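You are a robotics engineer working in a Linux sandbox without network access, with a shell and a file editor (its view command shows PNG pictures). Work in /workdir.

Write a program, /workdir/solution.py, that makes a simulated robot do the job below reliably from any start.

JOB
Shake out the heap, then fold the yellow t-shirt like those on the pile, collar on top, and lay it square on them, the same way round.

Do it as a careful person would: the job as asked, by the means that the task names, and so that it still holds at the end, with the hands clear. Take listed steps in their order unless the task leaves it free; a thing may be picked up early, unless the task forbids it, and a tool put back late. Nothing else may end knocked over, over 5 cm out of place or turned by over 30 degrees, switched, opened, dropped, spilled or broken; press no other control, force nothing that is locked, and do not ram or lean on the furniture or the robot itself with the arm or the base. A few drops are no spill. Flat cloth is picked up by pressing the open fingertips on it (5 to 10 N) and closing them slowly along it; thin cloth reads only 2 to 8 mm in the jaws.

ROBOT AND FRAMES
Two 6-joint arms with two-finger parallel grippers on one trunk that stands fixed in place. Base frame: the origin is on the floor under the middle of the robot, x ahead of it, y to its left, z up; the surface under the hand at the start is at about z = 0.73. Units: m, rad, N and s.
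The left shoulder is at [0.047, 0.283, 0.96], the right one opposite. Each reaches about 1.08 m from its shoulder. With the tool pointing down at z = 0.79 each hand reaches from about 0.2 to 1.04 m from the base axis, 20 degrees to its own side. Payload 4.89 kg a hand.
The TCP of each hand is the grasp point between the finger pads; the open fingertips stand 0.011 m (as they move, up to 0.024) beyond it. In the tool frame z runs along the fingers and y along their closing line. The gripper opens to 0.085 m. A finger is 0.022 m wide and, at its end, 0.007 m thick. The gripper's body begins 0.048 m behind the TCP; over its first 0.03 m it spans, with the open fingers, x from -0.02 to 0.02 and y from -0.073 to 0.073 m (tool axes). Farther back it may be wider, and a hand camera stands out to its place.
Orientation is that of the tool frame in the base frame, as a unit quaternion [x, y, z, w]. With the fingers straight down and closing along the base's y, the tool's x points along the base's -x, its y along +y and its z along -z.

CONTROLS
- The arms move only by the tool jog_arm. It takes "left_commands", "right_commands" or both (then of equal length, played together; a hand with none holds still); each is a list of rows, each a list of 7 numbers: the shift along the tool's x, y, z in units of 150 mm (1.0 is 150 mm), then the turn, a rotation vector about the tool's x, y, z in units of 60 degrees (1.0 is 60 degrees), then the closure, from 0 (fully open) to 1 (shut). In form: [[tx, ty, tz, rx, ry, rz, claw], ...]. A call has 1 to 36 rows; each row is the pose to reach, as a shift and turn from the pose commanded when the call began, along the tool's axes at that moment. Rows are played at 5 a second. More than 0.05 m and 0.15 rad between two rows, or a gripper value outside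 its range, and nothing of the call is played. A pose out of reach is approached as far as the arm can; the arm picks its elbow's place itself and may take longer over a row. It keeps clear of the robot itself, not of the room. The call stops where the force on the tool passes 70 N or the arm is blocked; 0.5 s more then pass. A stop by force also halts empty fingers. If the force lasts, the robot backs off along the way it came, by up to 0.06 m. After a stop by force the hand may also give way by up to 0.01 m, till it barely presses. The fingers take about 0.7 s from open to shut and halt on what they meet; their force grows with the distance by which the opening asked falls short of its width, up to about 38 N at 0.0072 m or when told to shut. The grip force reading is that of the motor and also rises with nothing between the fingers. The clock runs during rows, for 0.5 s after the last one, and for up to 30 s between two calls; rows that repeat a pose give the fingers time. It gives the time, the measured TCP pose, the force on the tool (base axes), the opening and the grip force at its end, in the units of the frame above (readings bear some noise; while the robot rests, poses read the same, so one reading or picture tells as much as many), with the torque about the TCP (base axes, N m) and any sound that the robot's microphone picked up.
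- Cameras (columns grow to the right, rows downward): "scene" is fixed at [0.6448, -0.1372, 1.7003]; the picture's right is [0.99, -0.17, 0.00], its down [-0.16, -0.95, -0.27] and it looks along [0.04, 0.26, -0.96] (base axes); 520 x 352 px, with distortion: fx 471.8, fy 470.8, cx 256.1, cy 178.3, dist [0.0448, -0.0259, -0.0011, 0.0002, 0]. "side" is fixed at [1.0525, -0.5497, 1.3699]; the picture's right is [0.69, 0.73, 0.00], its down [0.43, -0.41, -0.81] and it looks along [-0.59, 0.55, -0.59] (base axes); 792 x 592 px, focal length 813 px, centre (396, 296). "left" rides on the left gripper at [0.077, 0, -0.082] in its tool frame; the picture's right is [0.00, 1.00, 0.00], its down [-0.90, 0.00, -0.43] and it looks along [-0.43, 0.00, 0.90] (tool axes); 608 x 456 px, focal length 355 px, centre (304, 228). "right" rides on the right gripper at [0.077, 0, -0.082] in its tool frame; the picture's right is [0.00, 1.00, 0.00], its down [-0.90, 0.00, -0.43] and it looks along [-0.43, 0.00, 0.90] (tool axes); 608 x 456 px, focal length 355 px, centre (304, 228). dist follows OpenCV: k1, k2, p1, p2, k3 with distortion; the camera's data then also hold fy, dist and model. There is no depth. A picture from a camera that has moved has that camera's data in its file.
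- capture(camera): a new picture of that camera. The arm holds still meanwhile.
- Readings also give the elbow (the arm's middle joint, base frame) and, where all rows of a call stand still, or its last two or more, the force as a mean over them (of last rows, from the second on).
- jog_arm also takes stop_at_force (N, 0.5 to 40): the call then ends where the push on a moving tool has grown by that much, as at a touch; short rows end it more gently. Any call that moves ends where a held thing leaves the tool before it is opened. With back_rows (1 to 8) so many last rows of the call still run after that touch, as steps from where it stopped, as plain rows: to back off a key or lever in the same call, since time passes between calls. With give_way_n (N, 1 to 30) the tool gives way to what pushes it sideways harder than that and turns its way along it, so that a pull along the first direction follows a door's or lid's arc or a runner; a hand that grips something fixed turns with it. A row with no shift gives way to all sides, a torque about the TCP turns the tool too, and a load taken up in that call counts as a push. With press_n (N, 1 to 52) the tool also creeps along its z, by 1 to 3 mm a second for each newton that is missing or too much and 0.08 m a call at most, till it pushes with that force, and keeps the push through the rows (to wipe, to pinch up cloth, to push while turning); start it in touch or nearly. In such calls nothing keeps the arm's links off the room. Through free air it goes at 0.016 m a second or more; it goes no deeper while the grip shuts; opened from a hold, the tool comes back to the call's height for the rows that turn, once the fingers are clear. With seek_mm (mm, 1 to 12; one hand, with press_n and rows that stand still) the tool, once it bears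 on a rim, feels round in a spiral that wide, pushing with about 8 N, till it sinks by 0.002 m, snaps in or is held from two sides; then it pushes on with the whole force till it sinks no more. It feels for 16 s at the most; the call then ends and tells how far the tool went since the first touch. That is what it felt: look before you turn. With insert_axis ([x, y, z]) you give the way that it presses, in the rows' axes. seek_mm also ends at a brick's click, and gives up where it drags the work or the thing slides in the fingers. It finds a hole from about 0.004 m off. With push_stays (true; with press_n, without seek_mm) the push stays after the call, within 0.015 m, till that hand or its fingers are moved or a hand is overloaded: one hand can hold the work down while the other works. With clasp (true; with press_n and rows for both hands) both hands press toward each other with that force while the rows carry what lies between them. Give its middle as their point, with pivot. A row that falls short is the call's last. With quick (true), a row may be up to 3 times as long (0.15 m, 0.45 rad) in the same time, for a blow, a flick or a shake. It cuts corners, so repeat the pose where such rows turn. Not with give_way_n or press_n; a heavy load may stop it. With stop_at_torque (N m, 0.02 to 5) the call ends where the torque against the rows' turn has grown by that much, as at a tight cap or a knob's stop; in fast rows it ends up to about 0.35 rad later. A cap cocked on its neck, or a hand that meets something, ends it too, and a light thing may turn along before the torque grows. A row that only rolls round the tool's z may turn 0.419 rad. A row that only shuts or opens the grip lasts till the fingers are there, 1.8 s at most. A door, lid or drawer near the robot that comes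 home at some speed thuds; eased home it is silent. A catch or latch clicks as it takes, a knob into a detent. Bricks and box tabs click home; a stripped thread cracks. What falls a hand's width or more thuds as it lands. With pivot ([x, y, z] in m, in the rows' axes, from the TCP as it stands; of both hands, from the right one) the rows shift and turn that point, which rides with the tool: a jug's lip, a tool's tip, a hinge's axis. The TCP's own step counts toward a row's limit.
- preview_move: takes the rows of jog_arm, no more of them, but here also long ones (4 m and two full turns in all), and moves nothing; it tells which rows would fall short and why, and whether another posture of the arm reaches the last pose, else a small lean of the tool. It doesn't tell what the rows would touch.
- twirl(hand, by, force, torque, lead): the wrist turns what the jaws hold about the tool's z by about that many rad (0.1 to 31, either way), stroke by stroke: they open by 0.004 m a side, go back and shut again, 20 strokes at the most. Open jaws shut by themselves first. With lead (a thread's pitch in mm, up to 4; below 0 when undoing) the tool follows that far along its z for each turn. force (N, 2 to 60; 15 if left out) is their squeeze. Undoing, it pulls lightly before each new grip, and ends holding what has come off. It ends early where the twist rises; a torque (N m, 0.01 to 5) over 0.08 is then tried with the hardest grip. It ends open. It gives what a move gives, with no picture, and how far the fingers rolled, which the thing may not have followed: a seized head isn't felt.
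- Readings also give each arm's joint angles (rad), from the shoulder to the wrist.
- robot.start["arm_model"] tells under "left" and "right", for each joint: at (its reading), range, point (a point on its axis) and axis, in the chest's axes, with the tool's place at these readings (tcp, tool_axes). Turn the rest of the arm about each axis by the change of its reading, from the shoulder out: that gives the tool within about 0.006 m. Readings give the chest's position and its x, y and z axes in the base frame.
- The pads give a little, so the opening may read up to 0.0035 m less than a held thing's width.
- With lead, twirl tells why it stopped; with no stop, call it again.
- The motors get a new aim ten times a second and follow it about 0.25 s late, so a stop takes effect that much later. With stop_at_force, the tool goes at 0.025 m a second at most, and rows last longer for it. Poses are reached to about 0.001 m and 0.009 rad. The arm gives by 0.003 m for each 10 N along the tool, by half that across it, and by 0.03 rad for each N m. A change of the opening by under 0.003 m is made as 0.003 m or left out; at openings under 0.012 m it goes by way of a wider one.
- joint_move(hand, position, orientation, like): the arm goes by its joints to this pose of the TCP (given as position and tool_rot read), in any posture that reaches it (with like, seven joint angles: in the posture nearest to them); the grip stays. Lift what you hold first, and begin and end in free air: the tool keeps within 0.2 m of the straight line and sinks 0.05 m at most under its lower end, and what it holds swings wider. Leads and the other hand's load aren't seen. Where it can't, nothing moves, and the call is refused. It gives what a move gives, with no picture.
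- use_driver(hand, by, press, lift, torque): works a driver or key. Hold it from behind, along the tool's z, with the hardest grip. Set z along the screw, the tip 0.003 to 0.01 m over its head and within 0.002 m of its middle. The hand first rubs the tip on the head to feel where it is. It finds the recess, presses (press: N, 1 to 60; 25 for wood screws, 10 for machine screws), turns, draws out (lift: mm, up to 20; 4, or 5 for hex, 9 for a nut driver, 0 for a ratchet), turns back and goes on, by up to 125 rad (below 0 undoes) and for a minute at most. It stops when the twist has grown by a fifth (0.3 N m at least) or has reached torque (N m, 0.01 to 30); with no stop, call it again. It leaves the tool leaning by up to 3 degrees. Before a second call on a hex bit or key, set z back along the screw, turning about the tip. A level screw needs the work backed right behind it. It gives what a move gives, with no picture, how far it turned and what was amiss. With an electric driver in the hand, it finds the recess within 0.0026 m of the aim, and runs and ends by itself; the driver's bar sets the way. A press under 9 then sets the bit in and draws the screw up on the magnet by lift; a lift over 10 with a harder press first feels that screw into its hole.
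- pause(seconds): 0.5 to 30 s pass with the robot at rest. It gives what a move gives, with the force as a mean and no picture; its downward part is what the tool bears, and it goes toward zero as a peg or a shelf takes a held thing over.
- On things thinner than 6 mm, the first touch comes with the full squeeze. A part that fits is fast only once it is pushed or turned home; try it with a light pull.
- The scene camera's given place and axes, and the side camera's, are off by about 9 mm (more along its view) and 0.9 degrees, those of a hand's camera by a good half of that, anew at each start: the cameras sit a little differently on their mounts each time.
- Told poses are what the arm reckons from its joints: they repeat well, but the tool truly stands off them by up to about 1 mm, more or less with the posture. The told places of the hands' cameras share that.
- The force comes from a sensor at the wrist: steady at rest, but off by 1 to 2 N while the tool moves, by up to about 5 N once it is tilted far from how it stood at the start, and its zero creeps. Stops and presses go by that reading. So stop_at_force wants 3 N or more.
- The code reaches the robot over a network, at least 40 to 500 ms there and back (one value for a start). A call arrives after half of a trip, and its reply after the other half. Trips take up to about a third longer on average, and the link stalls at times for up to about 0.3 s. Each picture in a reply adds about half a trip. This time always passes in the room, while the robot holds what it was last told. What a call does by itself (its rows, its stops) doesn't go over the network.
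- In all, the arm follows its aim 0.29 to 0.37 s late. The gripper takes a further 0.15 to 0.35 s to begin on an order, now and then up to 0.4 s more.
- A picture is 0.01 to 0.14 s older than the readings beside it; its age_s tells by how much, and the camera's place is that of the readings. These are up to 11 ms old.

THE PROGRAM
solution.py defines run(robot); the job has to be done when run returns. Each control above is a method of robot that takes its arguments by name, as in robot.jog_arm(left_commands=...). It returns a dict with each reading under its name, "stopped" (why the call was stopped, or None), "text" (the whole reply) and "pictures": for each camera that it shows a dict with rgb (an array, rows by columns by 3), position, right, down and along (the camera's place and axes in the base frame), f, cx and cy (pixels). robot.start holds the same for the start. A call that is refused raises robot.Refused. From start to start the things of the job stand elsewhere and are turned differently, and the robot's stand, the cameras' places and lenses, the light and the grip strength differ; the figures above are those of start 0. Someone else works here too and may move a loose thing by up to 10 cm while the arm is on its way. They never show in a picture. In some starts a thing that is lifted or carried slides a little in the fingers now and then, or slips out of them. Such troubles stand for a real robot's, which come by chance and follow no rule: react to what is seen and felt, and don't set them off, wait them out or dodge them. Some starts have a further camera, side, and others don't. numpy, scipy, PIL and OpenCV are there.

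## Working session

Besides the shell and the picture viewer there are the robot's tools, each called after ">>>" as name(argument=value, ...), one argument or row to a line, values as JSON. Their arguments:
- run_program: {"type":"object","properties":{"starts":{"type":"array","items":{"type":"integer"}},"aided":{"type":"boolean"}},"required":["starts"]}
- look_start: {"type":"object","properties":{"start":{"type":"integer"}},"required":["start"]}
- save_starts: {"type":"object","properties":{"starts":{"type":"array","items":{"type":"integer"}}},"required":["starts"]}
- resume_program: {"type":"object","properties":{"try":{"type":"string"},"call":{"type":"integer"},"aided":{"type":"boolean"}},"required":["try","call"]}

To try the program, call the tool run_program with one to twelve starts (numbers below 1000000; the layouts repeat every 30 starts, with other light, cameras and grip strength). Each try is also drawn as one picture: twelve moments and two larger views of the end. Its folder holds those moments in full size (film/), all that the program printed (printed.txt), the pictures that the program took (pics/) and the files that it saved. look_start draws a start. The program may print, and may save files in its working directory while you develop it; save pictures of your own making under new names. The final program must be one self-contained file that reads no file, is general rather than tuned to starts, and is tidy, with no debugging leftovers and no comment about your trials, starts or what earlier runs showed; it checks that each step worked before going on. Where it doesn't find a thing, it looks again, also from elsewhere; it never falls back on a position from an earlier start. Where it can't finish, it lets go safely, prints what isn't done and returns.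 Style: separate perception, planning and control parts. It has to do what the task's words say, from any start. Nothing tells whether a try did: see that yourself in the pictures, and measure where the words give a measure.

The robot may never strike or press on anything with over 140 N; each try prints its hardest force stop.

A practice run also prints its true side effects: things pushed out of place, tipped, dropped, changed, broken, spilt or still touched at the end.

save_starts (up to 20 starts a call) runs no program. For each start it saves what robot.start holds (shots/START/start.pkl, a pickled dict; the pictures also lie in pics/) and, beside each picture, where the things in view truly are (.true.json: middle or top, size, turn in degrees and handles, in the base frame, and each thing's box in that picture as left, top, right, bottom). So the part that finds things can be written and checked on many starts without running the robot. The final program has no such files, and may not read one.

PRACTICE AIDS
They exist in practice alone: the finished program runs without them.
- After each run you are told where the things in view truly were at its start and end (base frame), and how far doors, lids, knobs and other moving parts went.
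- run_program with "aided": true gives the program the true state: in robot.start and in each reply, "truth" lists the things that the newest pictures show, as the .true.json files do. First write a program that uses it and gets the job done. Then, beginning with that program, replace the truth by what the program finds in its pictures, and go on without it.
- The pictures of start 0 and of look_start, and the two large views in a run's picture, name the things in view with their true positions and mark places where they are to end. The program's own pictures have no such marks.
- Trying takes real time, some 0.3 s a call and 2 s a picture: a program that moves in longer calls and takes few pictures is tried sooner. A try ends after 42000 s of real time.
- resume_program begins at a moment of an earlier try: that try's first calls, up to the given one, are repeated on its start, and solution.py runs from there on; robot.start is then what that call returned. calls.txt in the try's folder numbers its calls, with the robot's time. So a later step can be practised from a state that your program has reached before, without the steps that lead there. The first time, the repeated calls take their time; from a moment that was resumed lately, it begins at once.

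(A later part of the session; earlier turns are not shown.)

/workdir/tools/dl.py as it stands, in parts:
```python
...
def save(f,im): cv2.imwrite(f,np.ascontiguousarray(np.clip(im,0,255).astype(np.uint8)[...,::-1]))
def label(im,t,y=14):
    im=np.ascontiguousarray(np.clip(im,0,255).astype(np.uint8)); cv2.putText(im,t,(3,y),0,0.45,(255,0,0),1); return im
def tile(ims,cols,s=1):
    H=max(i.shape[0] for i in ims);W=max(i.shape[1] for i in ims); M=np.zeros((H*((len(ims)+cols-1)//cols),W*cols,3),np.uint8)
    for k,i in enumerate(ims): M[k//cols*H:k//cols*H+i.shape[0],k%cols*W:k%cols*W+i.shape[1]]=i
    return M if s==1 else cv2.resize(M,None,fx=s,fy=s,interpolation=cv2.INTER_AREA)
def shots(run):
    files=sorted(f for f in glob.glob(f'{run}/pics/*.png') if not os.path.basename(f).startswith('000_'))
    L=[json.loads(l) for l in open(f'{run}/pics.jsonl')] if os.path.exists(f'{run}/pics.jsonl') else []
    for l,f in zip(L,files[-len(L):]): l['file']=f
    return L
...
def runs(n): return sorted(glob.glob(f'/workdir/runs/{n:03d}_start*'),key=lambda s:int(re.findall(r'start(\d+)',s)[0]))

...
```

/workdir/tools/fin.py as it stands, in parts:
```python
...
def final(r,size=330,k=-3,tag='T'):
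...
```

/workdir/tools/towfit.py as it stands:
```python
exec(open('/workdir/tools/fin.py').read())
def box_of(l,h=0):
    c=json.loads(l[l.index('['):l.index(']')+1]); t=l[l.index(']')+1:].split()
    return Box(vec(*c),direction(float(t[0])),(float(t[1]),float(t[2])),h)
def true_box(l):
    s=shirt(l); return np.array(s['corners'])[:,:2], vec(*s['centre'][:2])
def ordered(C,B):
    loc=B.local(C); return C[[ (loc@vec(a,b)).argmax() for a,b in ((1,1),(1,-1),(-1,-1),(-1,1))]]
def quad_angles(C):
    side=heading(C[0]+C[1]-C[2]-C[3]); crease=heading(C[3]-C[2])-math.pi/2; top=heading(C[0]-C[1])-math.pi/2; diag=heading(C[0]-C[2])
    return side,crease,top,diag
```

>>> run_program(
  starts=[2,18,8,23,7,0,26,16,14,5,20,6],
  aided=true,
)

```text
start 2: the program ran to its end; ended at 190 s after 72 calls; force stops 0; side effects: none; picture: runs/015_start2/film.png
truly, at the start (base frame, m): yellow t-shirt middle [0.856, -0.179, 0.762], its own corners (two of the hem, then the upper outer ends) [[0.778, -0.191, 0.731], [0.849, -0.176, 0.731], [0.915, -0.273, 0.731], [0.794, -0.108, 0.731]], the middle of its top edge [0.942, -0.193, 0.735], 20% lying open; red tape gun middle [0.806, 0.274, 0.759], turned 10.0 degrees
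truly, at the end (base frame, m): yellow t-shirt middle [0.739, -0.718, 0.795], its own corners (two of the hem, then the upper outer ends) [[0.814, -0.713, 0.793], [0.796, -0.76, 0.792], [0.715, -0.752, 0.795], [0.782, -0.712, 0.794]], the middle of its top edge [0.816, -0.782, 0.774], 26% lying open; folded yellow t-shirt middle [0.708, -0.72, 0.769], turned -111.0 degrees; folded yellow t-shirt middle [0.746, -0.718, 0.748], turned -113.0 degrees; pile board middle [0.745, -0.72, 0.734], turned -112.0 degrees; red tape gun middle [0.806, 0.274, 0.759], turned 10.0 degrees
The shirt lies folded on the pile.

start 18: the program ran to its end; ended at 124 s after 46 calls; force stops 0; side effects: none; picture: runs/015_start18/film.png
truly, at the start (base frame, m): yellow t-shirt middle [0.702, -0.226, 0.762], its own corners (two of the hem, then the upper outer ends) [[0.623, -0.227, 0.731], [0.696, -0.221, 0.731], [0.748, -0.326, 0.731], [0.651, -0.146, 0.731]], the middle of its top edge [0.785, -0.251, 0.735], 21% lying open; red tape gun middle [0.656, 0.224, 0.759], turned 10.0 degrees; folded yellow t-shirt middle [0.594, -0.812, 0.769], turned -104.0 degrees; folded yellow t-shirt middle [0.6, -0.807, 0.748], turned -106.0 degrees
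truly, at the end (base frame, m): yellow t-shirt middle [0.548, -0.338, 0.739], its own corners (two of the hem, then the upper outer ends) [[0.571, -0.127, 0.751], [0.629, -0.162, 0.762], [0.531, -0.429, 0.748], [0.56, -0.424, 0.746]], the middle of its top edge [0.499, -0.53, 0.732], 50% lying open; folded yellow t-shirt middle [0.594, -0.812, 0.769], turned -104.0 degrees; folded yellow t-shirt middle [0.6, -0.807, 0.748], turned -106.0 degrees; pile board middle [0.6, -0.809, 0.734], turned -105.0 degrees
Not done: folding the shirt, laying it square on the pile; an arm does not get where it should.

start 8: the program ran to its end; ended at 196 s after 72 calls; force stops 0; side effects: none; picture: runs/015_start8/film.png
truly, at the start (base frame, m): yellow t-shirt middle [0.763, 0.068, 0.762], its own corners (two of the hem, then the upper outer ends) [[0.685, 0.077, 0.731], [0.757, 0.073, 0.731], [0.796, -0.038, 0.731], [0.722, 0.153, 0.731]], the middle of its top edge [0.842, 0.032, 0.735], 20% lying open; red tape gun middle [0.706, 0.524, 0.759], turned 10.0 degrees
truly, at the end (base frame, m): yellow t-shirt middle [0.607, -0.581, 0.794], its own corners (two of the hem, then the upper outer ends) [[0.68, -0.566, 0.795], [0.632, -0.639, 0.8], [0.608, -0.578, 0.792], [0.655, -0.62, 0.801]], the middle of its top edge [0.721, -0.625, 0.773], 30% lying open; folded yellow t-shirt middle [0.606, -0.592, 0.769], turned -111.0 degrees; folded yellow t-shirt middle [0.616, -0.587, 0.748], turned -114.0 degrees; pile board middle [0.616, -0.589, 0.734], turned -113.0 degrees; red tape gun middle [0.706, 0.524, 0.759], turned 10.0 degrees
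The shirt lies folded on the pile.

start 23: the program ran to its end; ended at 184 s after 71 calls; force stops 0; side effects: none; picture: runs/015_start23/film.png
truly, at the start (base frame, m): yellow t-shirt middle [0.759, 0.259, 0.762], its own corners (two of the hem, then the upper outer ends) [[0.681, 0.267, 0.731], [0.753, 0.264, 0.731], [0.793, 0.153, 0.731], [0.718, 0.343, 0.731]], the middle of its top edge [0.838, 0.223, 0.735], 21% lying open; red tape gun middle [0.706, 0.674, 0.759], turned 10.0 degrees; folded yellow t-shirt middle [0.653, -0.401, 0.769], turned -92.0 degrees; folded yellow t-shirt middle [0.659, -0.395, 0.748], turned -94.0 degrees; pile board middle [0.658, -0.397, 0.734], turned -93.0 degrees
truly, at the end (base frame, m): yellow t-shirt middle [0.649, -0.4, 0.795], its own corners (two of the hem, then the upper outer ends) [[0.715, -0.376, 0.797], [0.704, -0.436, 0.795], [0.655, -0.432, 0.789], [0.678, -0.432, 0.811]], the middle of its top edge [0.75, -0.421, 0.783], 25% lying open; folded yellow t-shirt middle [0.641, -0.405, 0.769], turned -92.0 degrees; folded yellow t-shirt middle [0.658, -0.395, 0.748], turned -94.0 degrees; pile board middle [0.658, -0.397, 0.734], turned -93.0 degrees
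The shirt lies folded on the pile.

start 7: the program ran to its end; ended at 207 s after 76 calls; force stops 0; side effects: none; picture: runs/015_start7/film.png
truly, at the start (base frame, m): yellow t-shirt middle [0.754, 0.187, 0.762], its own corners (two of the hem, then the upper outer ends) [[0.676, 0.172, 0.731], [0.746, 0.19, 0.731], [0.816, 0.096, 0.731], [0.689, 0.256, 0.731]], the middle of its top edge [0.84, 0.176, 0.735], 20% lying open; red tape gun middle [0.706, 0.674, 0.759], turned 10.0 degrees
truly, at the end (base frame, m): yellow t-shirt middle [0.635, -0.358, 0.794], its own corners (two of the hem, then the upper outer ends) [[0.709, -0.335, 0.79], [0.675, -0.401, 0.794], [0.631, -0.398, 0.789], [0.672, -0.38, 0.799]], the middle of its top edge [0.722, -0.4, 0.768], 26% lying open; folded yellow t-shirt middle [0.598, -0.37, 0.769], turned -106.0 degrees; folded yellow t-shirt middle [0.64, -0.359, 0.748], turned -107.0 degrees; pile board middle [0.639, -0.361, 0.734], turned -105.0 degrees
The shirt lies folded on the pile.

start 0: the program ran to its end; ended at 269 s after 85 calls; force stops 0; side effects: none; picture: runs/015_start0/film.png
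truly, at the start (base frame, m): yellow t-shirt middle [0.791, -0.098, 0.762], its own corners (two of the hem, then the upper outer ends) [[0.716, -0.073, 0.731], [0.786, -0.092, 0.731], [0.801, -0.208, 0.731], [0.769, -0.006, 0.731]], the middle of its top edge [0.861, -0.15, 0.735], 20% lying open; red tape gun middle [0.756, 0.374, 0.759], turned 10.0 degrees
truly, at the end (base frame, m): yellow t-shirt middle [0.682, -0.755, 0.797], its own corners (two of the hem, then the upper outer ends) [[0.687, -0.692, 0.8], [0.717, -0.815, 0.804], [0.688, -0.807, 0.796], [0.73, -0.743, 0.794]], the middle of its top edge [0.788, -0.742, 0.781], 26% lying open; folded yellow t-shirt middle [0.685, -0.762, 0.769], turned -77.0 degrees; folded yellow t-shirt middle [0.689, -0.755, 0.748], turned -80.0 degrees; pile board middle [0.69, -0.756, 0.734], turned -79.0 degrees; red tape gun middle [0.756, 0.374, 0.759], turned 10.0 degrees
The shirt lies folded on the pile.

start 26: the program ran to its end; ended at 178 s after 72 calls; force stops 0; side effects: none; picture: runs/015_start26/film.png
truly, at the start (base frame, m): yellow t-shirt middle [0.611, -0.135, 0.762], its own corners (two of the hem, then the upper outer ends) [[0.538, -0.166, 0.731], [0.603, -0.134, 0.731], [0.69, -0.211, 0.731], [0.533, -0.081, 0.731]], the middle of its top edge [0.697, -0.128, 0.735], 21% lying open; red tape gun middle [0.656, 0.324, 0.759], turned 10.0 degrees
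truly, at the end (base frame, m): yellow t-shirt middle [0.609, -0.778, 0.795], its own corners (two of the hem, then the upper outer ends) [[0.699, -0.76, 0.789], [0.657, -0.823, 0.794], [0.601, -0.783, 0.787], [0.631, -0.773, 0.802]], the middle of its top edge [0.706, -0.809, 0.764], 26% lying open; folded yellow t-shirt middle [0.586, -0.79, 0.769], turned -102.0 degrees; folded yellow t-shirt middle [0.619, -0.778, 0.748], turned -106.0 degrees; pile board middle [0.618, -0.779, 0.734], turned -104.0 degrees; red tape gun middle [0.656, 0.324, 0.759], turned 10.0 degrees
The shirt lies folded on the pile.

start 16: the program ran to its end; ended at 190 s after 71 calls; force stops 0; side effects: none; picture: runs/015_start16/film.png
truly, at the start (base frame, m): yellow t-shirt middle [0.736, -0.216, 0.762], its own corners (two of the hem, then the upper outer ends) [[0.659, -0.199, 0.731], [0.731, -0.21, 0.731], [0.757, -0.324, 0.731], [0.704, -0.127, 0.731]], the middle of its top edge [0.811, -0.26, 0.735], 21% lying open; red tape gun middle [0.756, 0.224, 0.759], turned 10.0 degrees
truly, at the end (base frame, m): yellow t-shirt middle [0.695, -0.884, 0.793], its own corners (two of the hem, then the upper outer ends) [[0.733, -0.822, 0.796], [0.748, -0.902, 0.798], [0.693, -0.946, 0.788], [0.751, -0.879, 0.799]], the middle of its top edge [0.795, -0.887, 0.772], 26% lying open; folded yellow t-shirt middle [0.7, -0.877, 0.748], turned -78.0 degrees; pile board middle [0.7, -0.879, 0.734], turned -77.0 degrees; folded yellow t-shirt middle [0.663, -0.922, 0.769], turned -77.0 degrees; red tape gun middle [0.756, 0.224, 0.759], turned 10.0 degrees
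The shirt lies folded on the pile.

start 14: the program ran to its end; ended at 184 s after 71 calls; force stops 0; side effects: none; picture: runs/015_start14/film.png
truly, at the start (base frame, m): yellow t-shirt middle [0.566, 0.056, 0.762], its own corners (two of the hem, then the upper outer ends) [[0.492, 0.085, 0.731], [0.561, 0.062, 0.731], [0.569, -0.054, 0.731], [0.548, 0.149, 0.731]], the middle of its top edge [0.632, 0.001, 0.735], 20% lying open; red tape gun middle [0.556, 0.524, 0.759], turned 10.0 degrees; folded yellow t-shirt middle [0.488, -0.506, 0.769], turned -76.0 degrees; folded yellow t-shirt middle [0.492, -0.499, 0.748], turned -79.0 degrees; pile board middle [0.492, -0.501, 0.734], turned -78.0 degrees
truly, at the end (base frame, m): yellow t-shirt middle [0.478, -0.506, 0.792], its own corners (two of the hem, then the upper outer ends) [[0.534, -0.446, 0.79], [0.543, -0.516, 0.797], [0.493, -0.572, 0.797], [0.532, -0.51, 0.802]], the middle of its top edge [0.579, -0.5, 0.76], 27% lying open; folded yellow t-shirt middle [0.492, -0.499, 0.748], turned -79.0 degrees; folded yellow t-shirt middle [0.452, -0.539, 0.769], turned -76.0 degrees; pile board middle [0.492, -0.501, 0.734], turned -78.0 degrees; red tape gun middle [0.556, 0.524, 0.759], turned 10.0 degrees
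The shirt lies folded on the pile.

start 5: the program ran to its end; ended at 185 s after 71 calls; force stops 0; side effects: none; picture: runs/015_start5/film.png
truly, at the start (base frame, m): yellow t-shirt middle [0.833, -0.199, 0.762], its own corners (two of the hem, then the upper outer ends) [[0.755, -0.213, 0.731], [0.826, -0.196, 0.731], [0.893, -0.292, 0.731], [0.77, -0.129, 0.731]], the middle of its top edge [0.919, -0.212, 0.735], 21% lying open; red tape gun middle [0.806, 0.274, 0.759], turned 10.0 degrees
truly, at the end (base frame, m): yellow t-shirt middle [0.731, -0.717, 0.791], its own corners (two of the hem, then the upper outer ends) [[0.782, -0.649, 0.791], [0.791, -0.721, 0.8], [0.749, -0.767, 0.791], [0.761, -0.693, 0.789]], the middle of its top edge [0.835, -0.696, 0.781], 27% lying open; folded yellow t-shirt middle [0.747, -0.723, 0.748], turned -74.0 degrees; pile board middle [0.747, -0.724, 0.734], turned -73.0 degrees; red tape gun middle [0.806, 0.274, 0.759], turned 10.0 degrees
The shirt lies folded on the pile.

start 20: the program ran to its end; ended at 212 s after 71 calls; force stops 0; side effects: none; picture: runs/015_start20/film.png
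truly, at the start (base frame, m): yellow t-shirt middle [0.786, 0.111, 0.762], its own corners (two of the hem, then the upper outer ends) [[0.707, 0.103, 0.731], [0.779, 0.115, 0.731], [0.839, 0.015, 0.731], [0.728, 0.186, 0.731]], the middle of its top edge [0.87, 0.093, 0.735], 21% lying open; red tape gun middle [0.706, 0.524, 0.759], turned 10.0 degrees
truly, at the end (base frame, m): yellow t-shirt middle [0.647, -0.451, 0.793], its own corners (two of the hem, then the upper outer ends) [[0.698, -0.398, 0.793], [0.674, -0.476, 0.802], [0.647, -0.527, 0.791], [0.686, -0.449, 0.796]], the middle of its top edge [0.762, -0.451, 0.781], 29% lying open; folded yellow t-shirt middle [0.661, -0.467, 0.769], turned -102.0 degrees; folded yellow t-shirt middle [0.668, -0.462, 0.748], turned -104.0 degrees; pile board middle [0.668, -0.463, 0.734], turned -103.0 degrees; red tape gun middle [0.706, 0.524, 0.759], turned 10.0 degrees
Not done: laying it square on the pile; a corner lies 0.038 m off the pile's.

start 6: the program ran to its end; ended at 185 s after 72 calls; force stops 0; side effects: none; picture: runs/015_start6/film.png
truly, at the start (base frame, m): yellow t-shirt middle [0.691, -0.089, 0.762], its own corners (two of the hem, then the upper outer ends) [[0.613, -0.102, 0.731], [0.684, -0.086, 0.731], [0.75, -0.183, 0.731], [0.629, -0.018, 0.731]], the middle of its top edge [0.776, -0.104, 0.735], 21% lying open; red tape gun middle [0.606, 0.374, 0.759], turned 10.0 degrees; folded yellow t-shirt middle [0.522, -0.766, 0.769], turned -115.0 degrees
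truly, at the end (base frame, m): yellow t-shirt middle [0.518, -0.747, 0.794], its own corners (two of the hem, then the upper outer ends) [[0.579, -0.739, 0.804], [0.56, -0.79, 0.794], [0.531, -0.736, 0.788], [0.536, -0.755, 0.807]], the middle of its top edge [0.623, -0.797, 0.781], 27% lying open; folded yellow t-shirt middle [0.53, -0.763, 0.748], turned -117.0 degrees; pile board middle [0.529, -0.764, 0.734], turned -116.0 degrees; red tape gun middle [0.606, 0.374, 0.759], turned 10.0 degrees
The shirt lies folded on the pile.
```

```bash
cd /workdir && ls runs | tail -14 && cat tmp/v1.py && cat tmp/v2.py && cat tmp/v3.py && cat tmp/v4.py && cat tmp/f.py
```

```text
014_start7
014_start8
015_start0
015_start14
015_start16
015_start18
015_start2
015_start20
015_start23
015_start26
015_start5
015_start6
015_start7
015_start8
exec(open('/workdir/tools/fin.py').read())
ims=[]
for r in runs(13):
    ims+= [final(r,330)]
save('/workdir/tmp/a.png',tile(ims,4))
exec(open('/workdir/tools/fin.py').read())
R=runs(14)
ims=sheet(R[:6],[(('S2',-1),.26),(('F1',-1),.26),(('F2',-1),.24),(('X',-1),.16),],300)
save('/workdir/tmp/a.png',tile(ims,4))
ims=sheet(R[6:],[(('S2',-1),.26),(('F1',-1),.26),(('F2',-1),.24),(('X',-1),.16),],300)
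save('/workdir/tmp/b.png',tile(ims,4))
ims=[]
for r in R[:5]:
    L=[x for x in shots(r) if x['tag']=='T'][:4]
    ims+=[label(pic(l)['rgb'],r.split('start')[1]) for l in L]
save('/workdir/tmp/c.png',tile(ims,4,0.6))
exec(open('/workdir/tools/fin.py').read())
ims=[]
for s in (0,4,9,11,6,23):
    r='/workdir/runs/013_start%d'%s
    L=[x for x in shots(r) if x['tag']=='T' and x['cam']=='right']
    ims+=[label(pic(l)['rgb'],"%d top %s"%(s,shirt(l) and shirt(l)['top_z'])) for l in (L[0],L[1],L[-2],L[-1])]
save('/workdir/tmp/c.png',tile(ims,4,0.6))
exec(open('/workdir/tools/fin.py').read())
ims=[]
for r in runs(14):
    L=[x for x in shots(r) if x['tag']=='L']
    if not L: continue
    l=L[-1]; P=pile_of(r); v=View(pic(l),mount_of(r)); size=330; ch=Chart(P.centre,0.17,0.34/size,P.axis)
    im=up(v.flat(v.rgb,ch,0.066))[:size,:size].copy()
    s=shirt(l); poly(im,ch,np.array(s['corners'])[:,:2],(255,0,0)); dot(im,ch,s['centre'],(255,0,0)); dot(im,ch,s['neck'],(255,0,255))
    for c in s['own_corners']: dot(im,ch,c,(0,0,0))
    top=[t for t in l['truth'] if t['name'].startswith('folded')]
    if top:
        t=top[0]; B=Box(vec(*t['centre'][:2]),direction(math.radians(t['yaw']+90)),(0.229,0.189)); poly(im,ch,B.corners(),(0,0,255))
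        print(r.split('start')[1], B.local(np.array(s['corners'])[:,:2]).round(3).tolist(), B.local(vec(*s['centre'][:2])).round(3), 'mine',B.local(P.centre).round(3), round(math.degrees(wrap(heading(P.axis)-heading(B.axis))),1))
    ims.append(label(im,r.split('start')[1]))
save('/workdir/tmp/a.png',tile(ims,4))
exec(open('/workdir/tools/towfit.py').read())
for r in runs(14):
    lines=open(r+'/log.txt').read().split('\n'); P=pile_of(r); m=mount_of(r)
    pl=[l for l in lines if l.startswith('packet ')]
    if not pl: continue
    K=box_of(pl[0]); dot_=vec(*json.loads(pl[0][pl[0].rindex('['):pl[0].rindex(']')+1]))
    L=shots(r); T=[x for x in L if x['tag']=='T'][1:4]
    tow=Tow(K,P,-1); to_dot=dot_-tow.spot; out=[]
    for l in T:
        v=View(pic(l),m); p=pose_of(np.array(l['tcp']),Rotation.from_quat(l['rot']).as_matrix(),pose((0,0),0,-2,gap=0.035))
        grip=p[:3]+vec(0,0,TABLE); exp=p[YAW]+math.pi+heading(to_dot)-heading(-tow.spot); res=[]
        for d in parts(v.red,20):
            ray,off=v.ray(vec(*ndimage.center_of_mass(d))[::-1]),grip-v.position
            dep=ray@off+math.sqrt(max(0,(ray@off)**2-off@off+length(to_dot)**2))
            res.append((round(math.degrees(wrap(heading(dep*ray-off)-exp))),int(d.sum()),round((dep*ray-off)[2],3)))
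        out.append([x for x in res if abs(x[0])<35])
    C,c=true_box([x for x in L if x['tag']=='L'][0]); C0,c0=true_box([x for x in L if x['tag']=='K'][0])
    a=np.degrees(wrap(np.array(quad_angles(ordered(C,P)))-heading(P.axis))); a0=np.degrees(wrap(np.array(quad_angles(ordered(C0,K)))-heading(K.axis)))
    print(r.split('start')[1].rjust(2),'plan %.0f'%math.degrees(wrap(heading(tow.outcome.axis)-heading(P.axis))),'got',(a-a0).round(0),'dc',(1000*(P.local(c)-K.local(c0))).round(0),tow.steering[-5:].round(1),str(out).replace('np.float64',''))
```

```bash
cd /workdir && for s in 2 8 23 7 0 26 16 14 5 20 6; do echo "== $s"; grep -E "^(variant|packet|laid|bearing|pile)" runs/015_start$s/log.txt | cut -c1-170; cat runs/015_start$s/printed.txt; done; tail -8 runs/015_start18/log.txt | cut -c1-500
```

```text
== 2
variant {'PINCH_LEAN': 0.6, 'TOW_LEAN': 0.7, 'TOW_CLEARANCE': 0.03}
pile [0.7358, -0.719] -0.3717 0.2166 0.1772 0.0422 [-0.0025, -0.0009, -0.0083, -0.0041, 0.0042, 0.0013]
packet [0.6317, -0.1168] 1.4425 0.2145 0.1831 0.0000 [-0.0135, -0.0105] 0.8926
bearing -0.0733
bearing -0.1573
bearing -0.1933
bearing 0.0297
laid [0.7375, -0.7233] -0.5191 0.2145 0.1831 0.0000 [0.0032, -0.0034] -0.1474 0.0201
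The shirt lies folded on the pile.
== 8
variant {'PINCH_LEAN': 0.6, 'TOW_LEAN': 0.7, 'TOW_CLEARANCE': 0.03, 'STROKE_APART': 0.6, 'CORRECT_OVER': 0.004}
pile [0.6075, -0.588] -0.3777 0.2152 0.1768 0.0424 [0.0044, 0.0068, -0.0022, -0.0069, 0.0068, -0.0044]
packet [0.644, 0.0046] 1.4377 0.2314 0.1860 0.0000 [-0.002, 0.0032] 0.8867
bearing -0.0827
bearing -0.0631
bearing None
bearing None
laid [0.6123, -0.5867] -0.3386 0.2314 0.1860 0.0000 [0.004, 0.003] 0.0391 0.0077
The shirt lies folded on the pile.
== 23
variant {'PINCH_LEAN': 0.6, 'TOW_LEAN': 0.7, 'TOW_CLEARANCE': 0.02}
pile [0.6494, -0.3996] -0.0471 0.2134 0.1761 0.0425 [-0.0044, 0.0029, 0.0042, -0.0042, 0.0044, -0.0012]
packet [0.5877, 0.0758] 1.5858 0.2118 0.1821 0.0000 [-0.0092, -0.0022] 0.9076
bearing -0.1292
bearing -0.1625
bearing -0.1476
bearing 0.0301
laid [0.6471, -0.4054] -0.0716 0.2118 0.1821 0.0000 [-0.002, -0.0059] -0.0245 0.0085
The shirt lies folded on the pile.
== 7
variant {'PINCH_LEAN': 0.75, 'TOW_LEAN': 0.7, 'TOW_CLEARANCE': 0.045, 'CORRECT_OVER': 0.004}
pile [0.6305, -0.3603] -0.2559 0.2143 0.1774 0.0426 [0.0065, -0.0003, 0.0073, 0.0009, 0.0046, 0.0063]
packet [0.5202, 0.1522] 1.5819 0.2199 0.1779 0.0000 [-0.0102, -0.0022] 0.9386
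bearing -0.1074
bearing -0.1718
bearing -0.1757
bearing None
laid [0.6414, -0.3661] -0.4017 0.2199 0.1779 0.0000 [0.012, -0.0029] -0.1458 0.0261
laid [0.6357, -0.3625] -0.3546 0.2199 0.1779 0.0000 [0.0055, -0.0008] -0.0987 0.0148
The shirt lies folded on the pile.
== 0
variant {'PINCH_LEAN': 0.75, 'TOW_LEAN': 0.7, 'TOW_CLEARANCE': 0.045, 'STROKE_APART': 0.6}
pile [0.6821, -0.76] 0.2218 0.2119 0.1782 0.0429 [-0.0021, 0.0001, -0.0062, 0.0104, -0.0009, -0.0015]
packet [0.6458, -0.0224] 1.3822 0.2134 0.1839 0.0000 [-0.0105, -0.0063] 0.8806
bearing None
bearing -0.0654
bearing 0.0804
bearing 0.0385
laid [0.6823, -0.7546] 0.3497 0.2134 0.1839 0.0000 [0.0013, 0.0052] 0.1279 0.0196
The shirt lies folded on the pile.
== 26
variant {'PINCH_LEAN': 0.3, 'TOW_LEAN': 0.3, 'TOW_CLEARANCE': 0.03}
pile [0.6098, -0.781] -0.2333 0.2140 0.1779 0.0420 [0.0005, 0.0002, -0.0117, -0.0016, -0.007, 0.0002]
packet [0.6028, -0.0892] 1.2996 0.2220 0.1780 0.0000 [-0.0078, 0.002] 0.9094
bearing -0.1994
bearing -0.0484
bearing None
bearing None
laid [0.6144, -0.7826] -0.3149 0.2220 0.1780 0.0000 [0.0048, -0.0006] -0.0816 0.0125
The shirt lies folded on the pile.
== 16
variant {'PINCH_LEAN': 0.3, 'TOW_LEAN': 0.3, 'TOW_CLEARANCE': 0.03, 'STROKE_APART': 0.6}
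pile [0.6927, -0.8831] 0.2538 0.2145 0.1797 0.0420 [0.0008, 0.003, 0.0042, -0.0008, -0.0055, -0.0014]
packet [0.6157, -0.165] 1.3375 0.2177 0.1901 0.0000 [-0.011, -0.0091] 0.9099
bearing None
bearing None
bearing None
bearing None
laid [0.6964, -0.8775] 0.3446 0.2177 0.1901 0.0000 [0.005, 0.0044] 0.0908 0.0147
The shirt lies folded on the pile.
== 14
variant {'PINCH_LEAN': 0.3, 'TOW_LEAN': 0.7, 'TOW_CLEARANCE': 0.02}
pile [0.484, -0.5052] 0.2351 0.2151 0.1771 0.0429 [0.0004, -0.0006, -0.0058, -0.0038, -0.0017, -0.002]
packet [0.6443, 0.057] 1.1927 0.2308 0.1840 0.0000 [-0.0071, -0.0033] 0.9101
bearing None
bearing -0.183
bearing -0.0141
bearing 0.032
laid [0.4809, -0.508] 0.1442 0.2308 0.1840 0.0000 [-0.0037, -0.0019] -0.091 0.0128
The shirt lies folded on the pile.
== 5
variant {'AXIAL': 1, 'TOW_LEAN': 0.6, 'TOW_CLEARANCE': 0.03}
pile [0.7418, -0.7307] 0.3187 0.2140 0.1785 0.0426 [-0.0014, 0.0022, -0.0079, 0.0087, -0.0001, -0.0067]
packet [0.6312, -0.1234] 1.4669 0.2142 0.1815 0.0000 [-0.0094, -0.0026] 0.941
bearing -0.3758
bearing None
bearing -0.0235
bearing 0.0641
laid [0.7367, -0.7281] 0.3711 0.2142 0.1815 0.0000 [-0.004, 0.004] 0.0524 0.0098
The shirt lies folded on the pile.
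== 20
variant {'AXIAL': 1, 'TOW_LEAN': 0.6, 'TOW_CLEARANCE': 0.03, 'STROKE_APART': 0.6}
pile [0.6593, -0.4636] -0.2086 0.2143 0.1769 0.0426 [0.0038, 0.0001, 0.0027, -0.006, 0.0128, 0.0019]
packet [0.5776, 0.0611] 1.5751 0.2284 0.1940 0.0000 [-0.0049, 0.0082] 0.8609
bearing -0.185
bearing 0.0241
bearing 0.0637
bearing 0.0595
laid [0.6441, -0.4564] -0.0052 0.2284 0.1940 0.0000 [-0.0163, 0.0039] 0.2034 0.0383
Not done: laying it square on the pile; a corner lies 0.038 m off the pile's.
== 6
variant {'AXIAL': 1, 'TOW_LEAN': 0.6, 'TOW_CLEARANCE': 0.045}
pile [0.52, -0.762] -0.4444 0.2144 0.1778 0.0430 [0.0013, 0.0033, 0.0001, 0.0041, 0.0045, -0.0042]
packet [0.6224, -0.0553] 1.2939 0.2154 0.1756 0.0000 [-0.0113, -0.0077] 0.8993
bearing -0.2046
bearing -0.0161
bearing 0.0977
bearing 0.0758
laid [0.5223, -0.7534] -0.3328 0.2154 0.1756 0.0000 [-0.0016, 0.0088] 0.1116 0.0213
The shirt lies folded on the pile.
#41 t=112.1 F2 16 rows 158s l[0.604, -0.168, 0.09, -1.789, 0.002, 0.697] f[-0.0, 0.0, 2.0] o0.0225 r[0.495, -0.406, 0.095, 1.354, -0.452, -0.699] f[-2.0, 1.0, 2.0] o0.0215
#42 t=115.7 F2 14 rows 8s l[0.5, 0.3, 0.28, -0.602, 0.104, 0.001] f[-0.0, 0.0, -0.0] o0.0505 r[0.551, -0.338, 0.366, -0.002, -0.152, -0.0] f[0.0, 0.0, 0.0] o0.0848
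#43 PIC 16 F2 {"lies_open": 0.5, "top_z": 0.776}
shirt [0.5469, -0.3365] -1.7963 0.4026 0.3125 0.0000 0.0723 0 [0.082, 0.089, 0.09, 0.091, 0.091]
strip [0.5483, -0.332] -1.8177 0.4161 0.1801 0.0000 0.9086
#44 t=121.5 X 30 rows 16s l[0.44, -0.442, 0.086, -0.266, 1.138, 0.001] f[-1.0, 0.0, 3.0] o0.0352 r[0.549, -0.338, 0.354, -0.002, -0.15, -0.0] f[0.0, -0.0, -1.0] o0.0848 left hand out of reach, approached as far as the arm can: row 20 (row 20: the arm would meet the robot's body; short by 0.043 m and 0.052 rad)
#45 t=123.2 X 8 rows 4s l[0.44, -0.442, 0.086, -0.266, 1.138, 0.001] f[-1.0, 1.0, 3.0] o0.0352 r[0.553, -0.361, 0.319, -0.028, -0.166, -0.002] f[-0.0, 0.0, -0.0] o0.0348 left hand out of reach, approached as far as the arm can: row 1 (row 1: the arm would meet the robot's body; short by 0.005 m and 0.0 rad)
#46 t=124.1 X 8 rows 3s l[0.44, -0.442, 0.086, -0.266, 1.138, 0.001] f[-1.0, 0.0, 3.0] o0.0352 r[0.556, -0.381, 0.289, -0.056, -0.188, 0.001] f[0.0, 0.0, 0.0] o0.0348 left hand out of reach, approached as far as the arm can: row 1 (row 1: the arm would meet the robot's body; short by 0.005 m and 0.0 rad)
```

```bash
cd /workdir && cat tools/fin.py tools/sheet.py tools/dl.py tools/towfit.py | head -150; sed -i 's/runs(13)/runs(15)/' tmp/v1.py; sed -i 's/runs(14)/runs(15)/' tmp/v2.py tmp/v4.py tmp/f.py; python3 tmp/v1.py
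```

```text
exec(open('/workdir/tools/sheet.py').read())
def pile_of(r):
    l=[l for l in open(r+'/log.txt') if l.startswith('pile ')][-1]
    c=json.loads(l[l.index('['):l.index(']')+1]); t=l[l.index(']')+1:].split()
    return Box(vec(*c),direction(float(t[0])),(float(t[1]),float(t[2])),float(t[3]))
def final(r,size=330,k=-3,tag='T'):
    L=[x for x in shots(r) if x['tag']==tag and x['cam']=='right']
    if len(L)<max(1,abs(k)): return np.zeros((size,size,3),np.uint8)
    P=pile_of(r); v=View(pic(L[k]),mount_of(r)); ch=Chart(P.centre,0.17,0.34/size,P.axis)
    im=up(v.flat(v.rgb,ch,0.058))[:size,:size].copy()
    B=Box(P.at(0.003),P.axis,(0.224,0.182))
    poly(im,ch,B.corners(),(255,0,0)); poly(im,ch,B.corners(0.025),(0,0,255))
    return label(im,r.split('start')[1]+' top %.3f'%shirt(L[k])['top_z'] if shirt(L[k]) else r.split('start')[1])
exec(open('/workdir/tools/dl.py').read())
def mount_of(r):
    for l in open(r+'/log.txt'):
        if l.startswith('pile ') or l.startswith('mount '): return np.array(json.loads(l[l.rindex('['):]))
    return np.zeros(6)
def cut(l,m,half,size,h=0.006):
    v=View(pic(l),m); c=ground(v,vec(304,135),h); b=blob_near([v],c,h,0.36)
    c=c if b is None else (b.rim.min(0)+b.rim.max(0))/2
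    ch=Chart(c,half,2*half/size); return up(v.flat(v.rgb,ch,h))[:size,:size]
def sheet(rs,tags,size=250,out='/workdir/tmp/a.png'):
    ims=[]
    for r in rs:
        L=shots(r); m=mount_of(r)
        for t,half in tags:
            k=0
            if isinstance(t,tuple): t,k=t
            l=[x for x in L if x['tag']==t and x['cam']=='right']
            ims.append(label(cut(l[k],m,half,size,0.055 if t.startswith('T') else 0.006),r.split('start')[1]+' '+t) if len(l)>(k if k>=0 else -k-1) else np.zeros((size,size,3),np.uint8))
    return ims
import sys, json, glob, pickle, os, re
sys.path.insert(0,'/workdir/tools')
for m in sorted(glob.glob('/workdir/src/[a-f]_*.py')): exec(open(m).read())

def loadpic(f):
    p=json.load(open(f.replace('.png','.json')))
    for k in ('position','right','down','along','dist'):
        if k in p: p[k]=np.array(p[k],float)
    p['rgb']=cv2.imread(f)[...,::-1].copy()
    return p
def save(f,im): cv2.imwrite(f,np.ascontiguousarray(np.clip(im,0,255).astype(np.uint8)[...,::-1]))
def label(im,t,y=14):
    im=np.ascontiguousarray(np.clip(im,0,255).astype(np.uint8)); cv2.putText(im,t,(3,y),0,0.45,(255,0,0),1); return im
def tile(ims,cols,s=1):
    H=max(i.shape[0] for i in ims);W=max(i.shape[1] for i in ims); M=np.zeros((H*((len(ims)+cols-1)//cols),W*cols,3),np.uint8)
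    for k,i in enumerate(ims): M[k//cols*H:k//cols*H+i.shape[0],k%cols*W:k%cols*W+i.shape[1]]=i
    return M if s==1 else cv2.resize(M,None,fx=s,fy=s,interpolation=cv2.INTER_AREA)
def shots(run):
    files=sorted(f for f in glob.glob(f'{run}/pics/*.png') if not os.path.basename(f).startswith('000_'))
    L=[json.loads(l) for l in open(f'{run}/pics.jsonl')] if os.path.exists(f'{run}/pics.jsonl') else []
    for l,f in zip(L,files[-len(L):]): l['file']=f
    return L
def shirt(l): return ([t for t in l['truth'] or [] if t['name'].startswith('yellow')]+[None])[0]
def up(im): return np.ascontiguousarray(np.clip(im,0,255).astype(np.uint8)[::-1,::-1])
def px(ch,xy):
    c=2*ch.middle-ch.cell_of(np.asarray(xy,float)[...,:2]); return np.round(c[...,::-1]).astype(int)
def dot(im,ch,xy,col=(255,0,0),r=2): cv2.circle(im,tuple(int(v) for v in px(ch,xy)),r,col,-1)
def poly(im,ch,pts,col=(255,0,0),closed=True): cv2.polylines(im,[px(ch,pts).astype(np.int32)],closed,col,1)
def runs(n): return sorted(glob.glob(f'/workdir/runs/{n:03d}_start*'),key=lambda s:int(re.findall(r'start(\d+)',s)[0]))

def pic(l):
    p=loadpic(l['file'])
    if l.get('tcp'): p['tool']=(np.array(l['tcp']),Rotation.from_quat(l['rot']).as_matrix())
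    p['opening']=l.get('opening',0.085)
    return p
def ground(v,px,h):
    r=v.ray(px); return v.position[:2]+r[:2]*(TABLE+h-v.position[2])/r[2]
exec(open('/workdir/tools/fin.py').read())
def box_of(l,h=0):
    c=json.loads(l[l.index('['):l.index(']')+1]); t=l[l.index(']')+1:].split()
    return Box(vec(*c),direction(float(t[0])),(float(t[1]),float(t[2])),h)
def true_box(l):
    s=shirt(l); return np.array(s['corners'])[:,:2], vec(*s['centre'][:2])
def ordered(C,B):
    loc=B.local(C); return C[[ (loc@vec(a,b)).argmax() for a,b in ((1,1),(1,-1),(-1,-1),(-1,1))]]
def quad_angles(C):
    side=heading(C[0]+C[1]-C[2]-C[3]); crease=heading(C[3]-C[2])-math.pi/2; top=heading(C[0]-C[1])-math.pi/2; diag=heading(C[0]-C[2])
    return side,crease,top,diag
```

View /workdir/tmp/a.png

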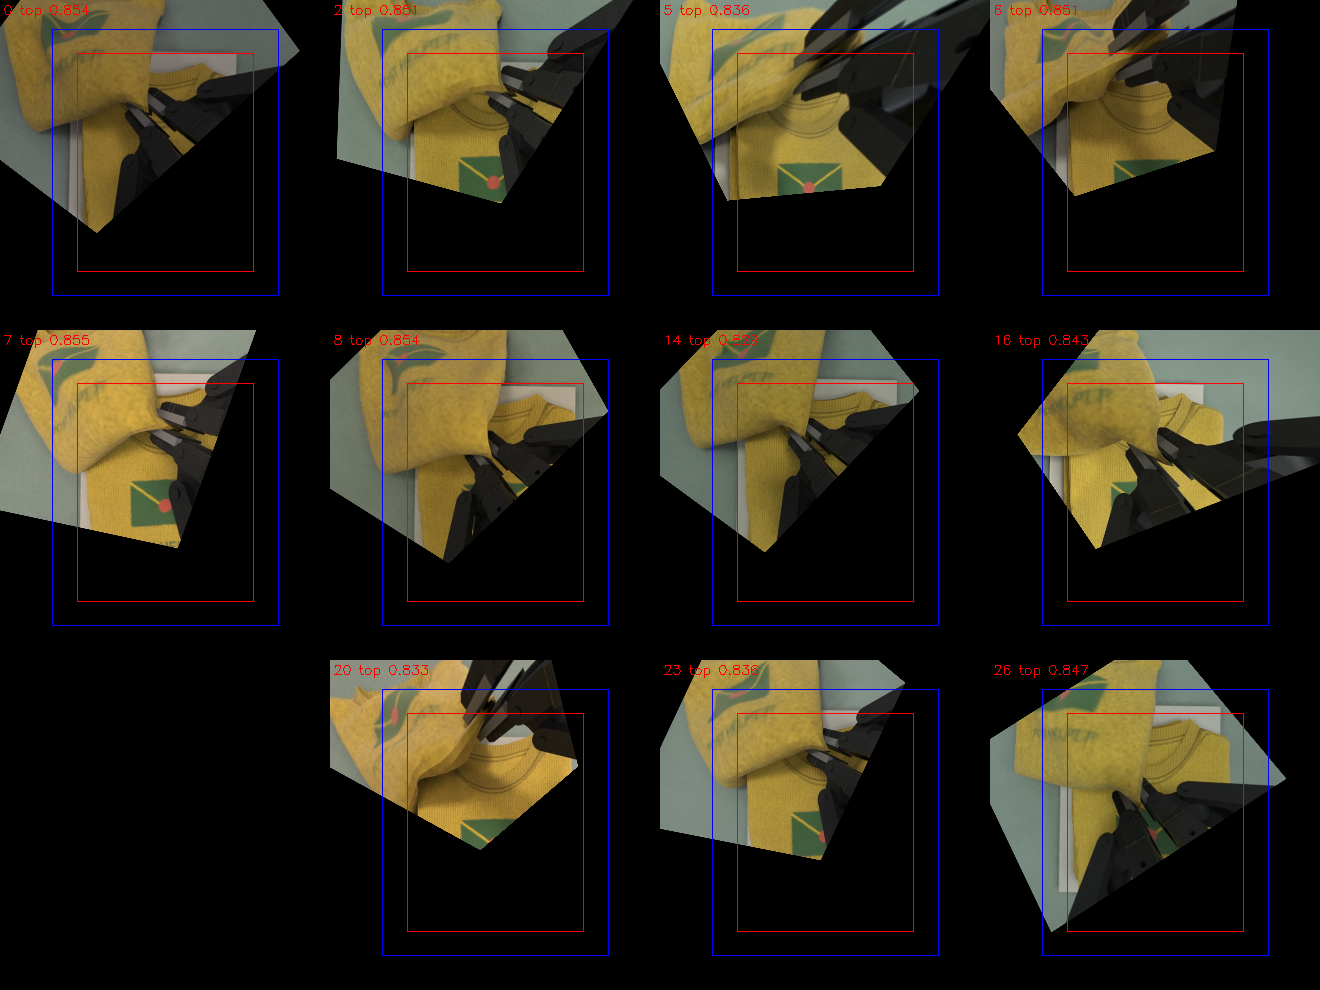

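```bash
cd /workdir && cat > tmp/v1.py <<'E'
exec(open('/workdir/tools/fin.py').read())
N=int(sys.argv[1])
ims=[final(r,330,-1,'L') for r in runs(N)]
save('/workdir/tmp/a.png',tile(ims,4))
ims=[]
for r in runs(N):
    L=[x for x in shots(r) if x['tag']=='E']
    ims+=[label(pic(l)['rgb'][:330,60:560],r.split('start')[1]) for l in L]
save('/workdir/tmp/b.png',tile(ims,4,0.7))
E
python3 tmp/v1.py 15
```

```text
(no output)
```

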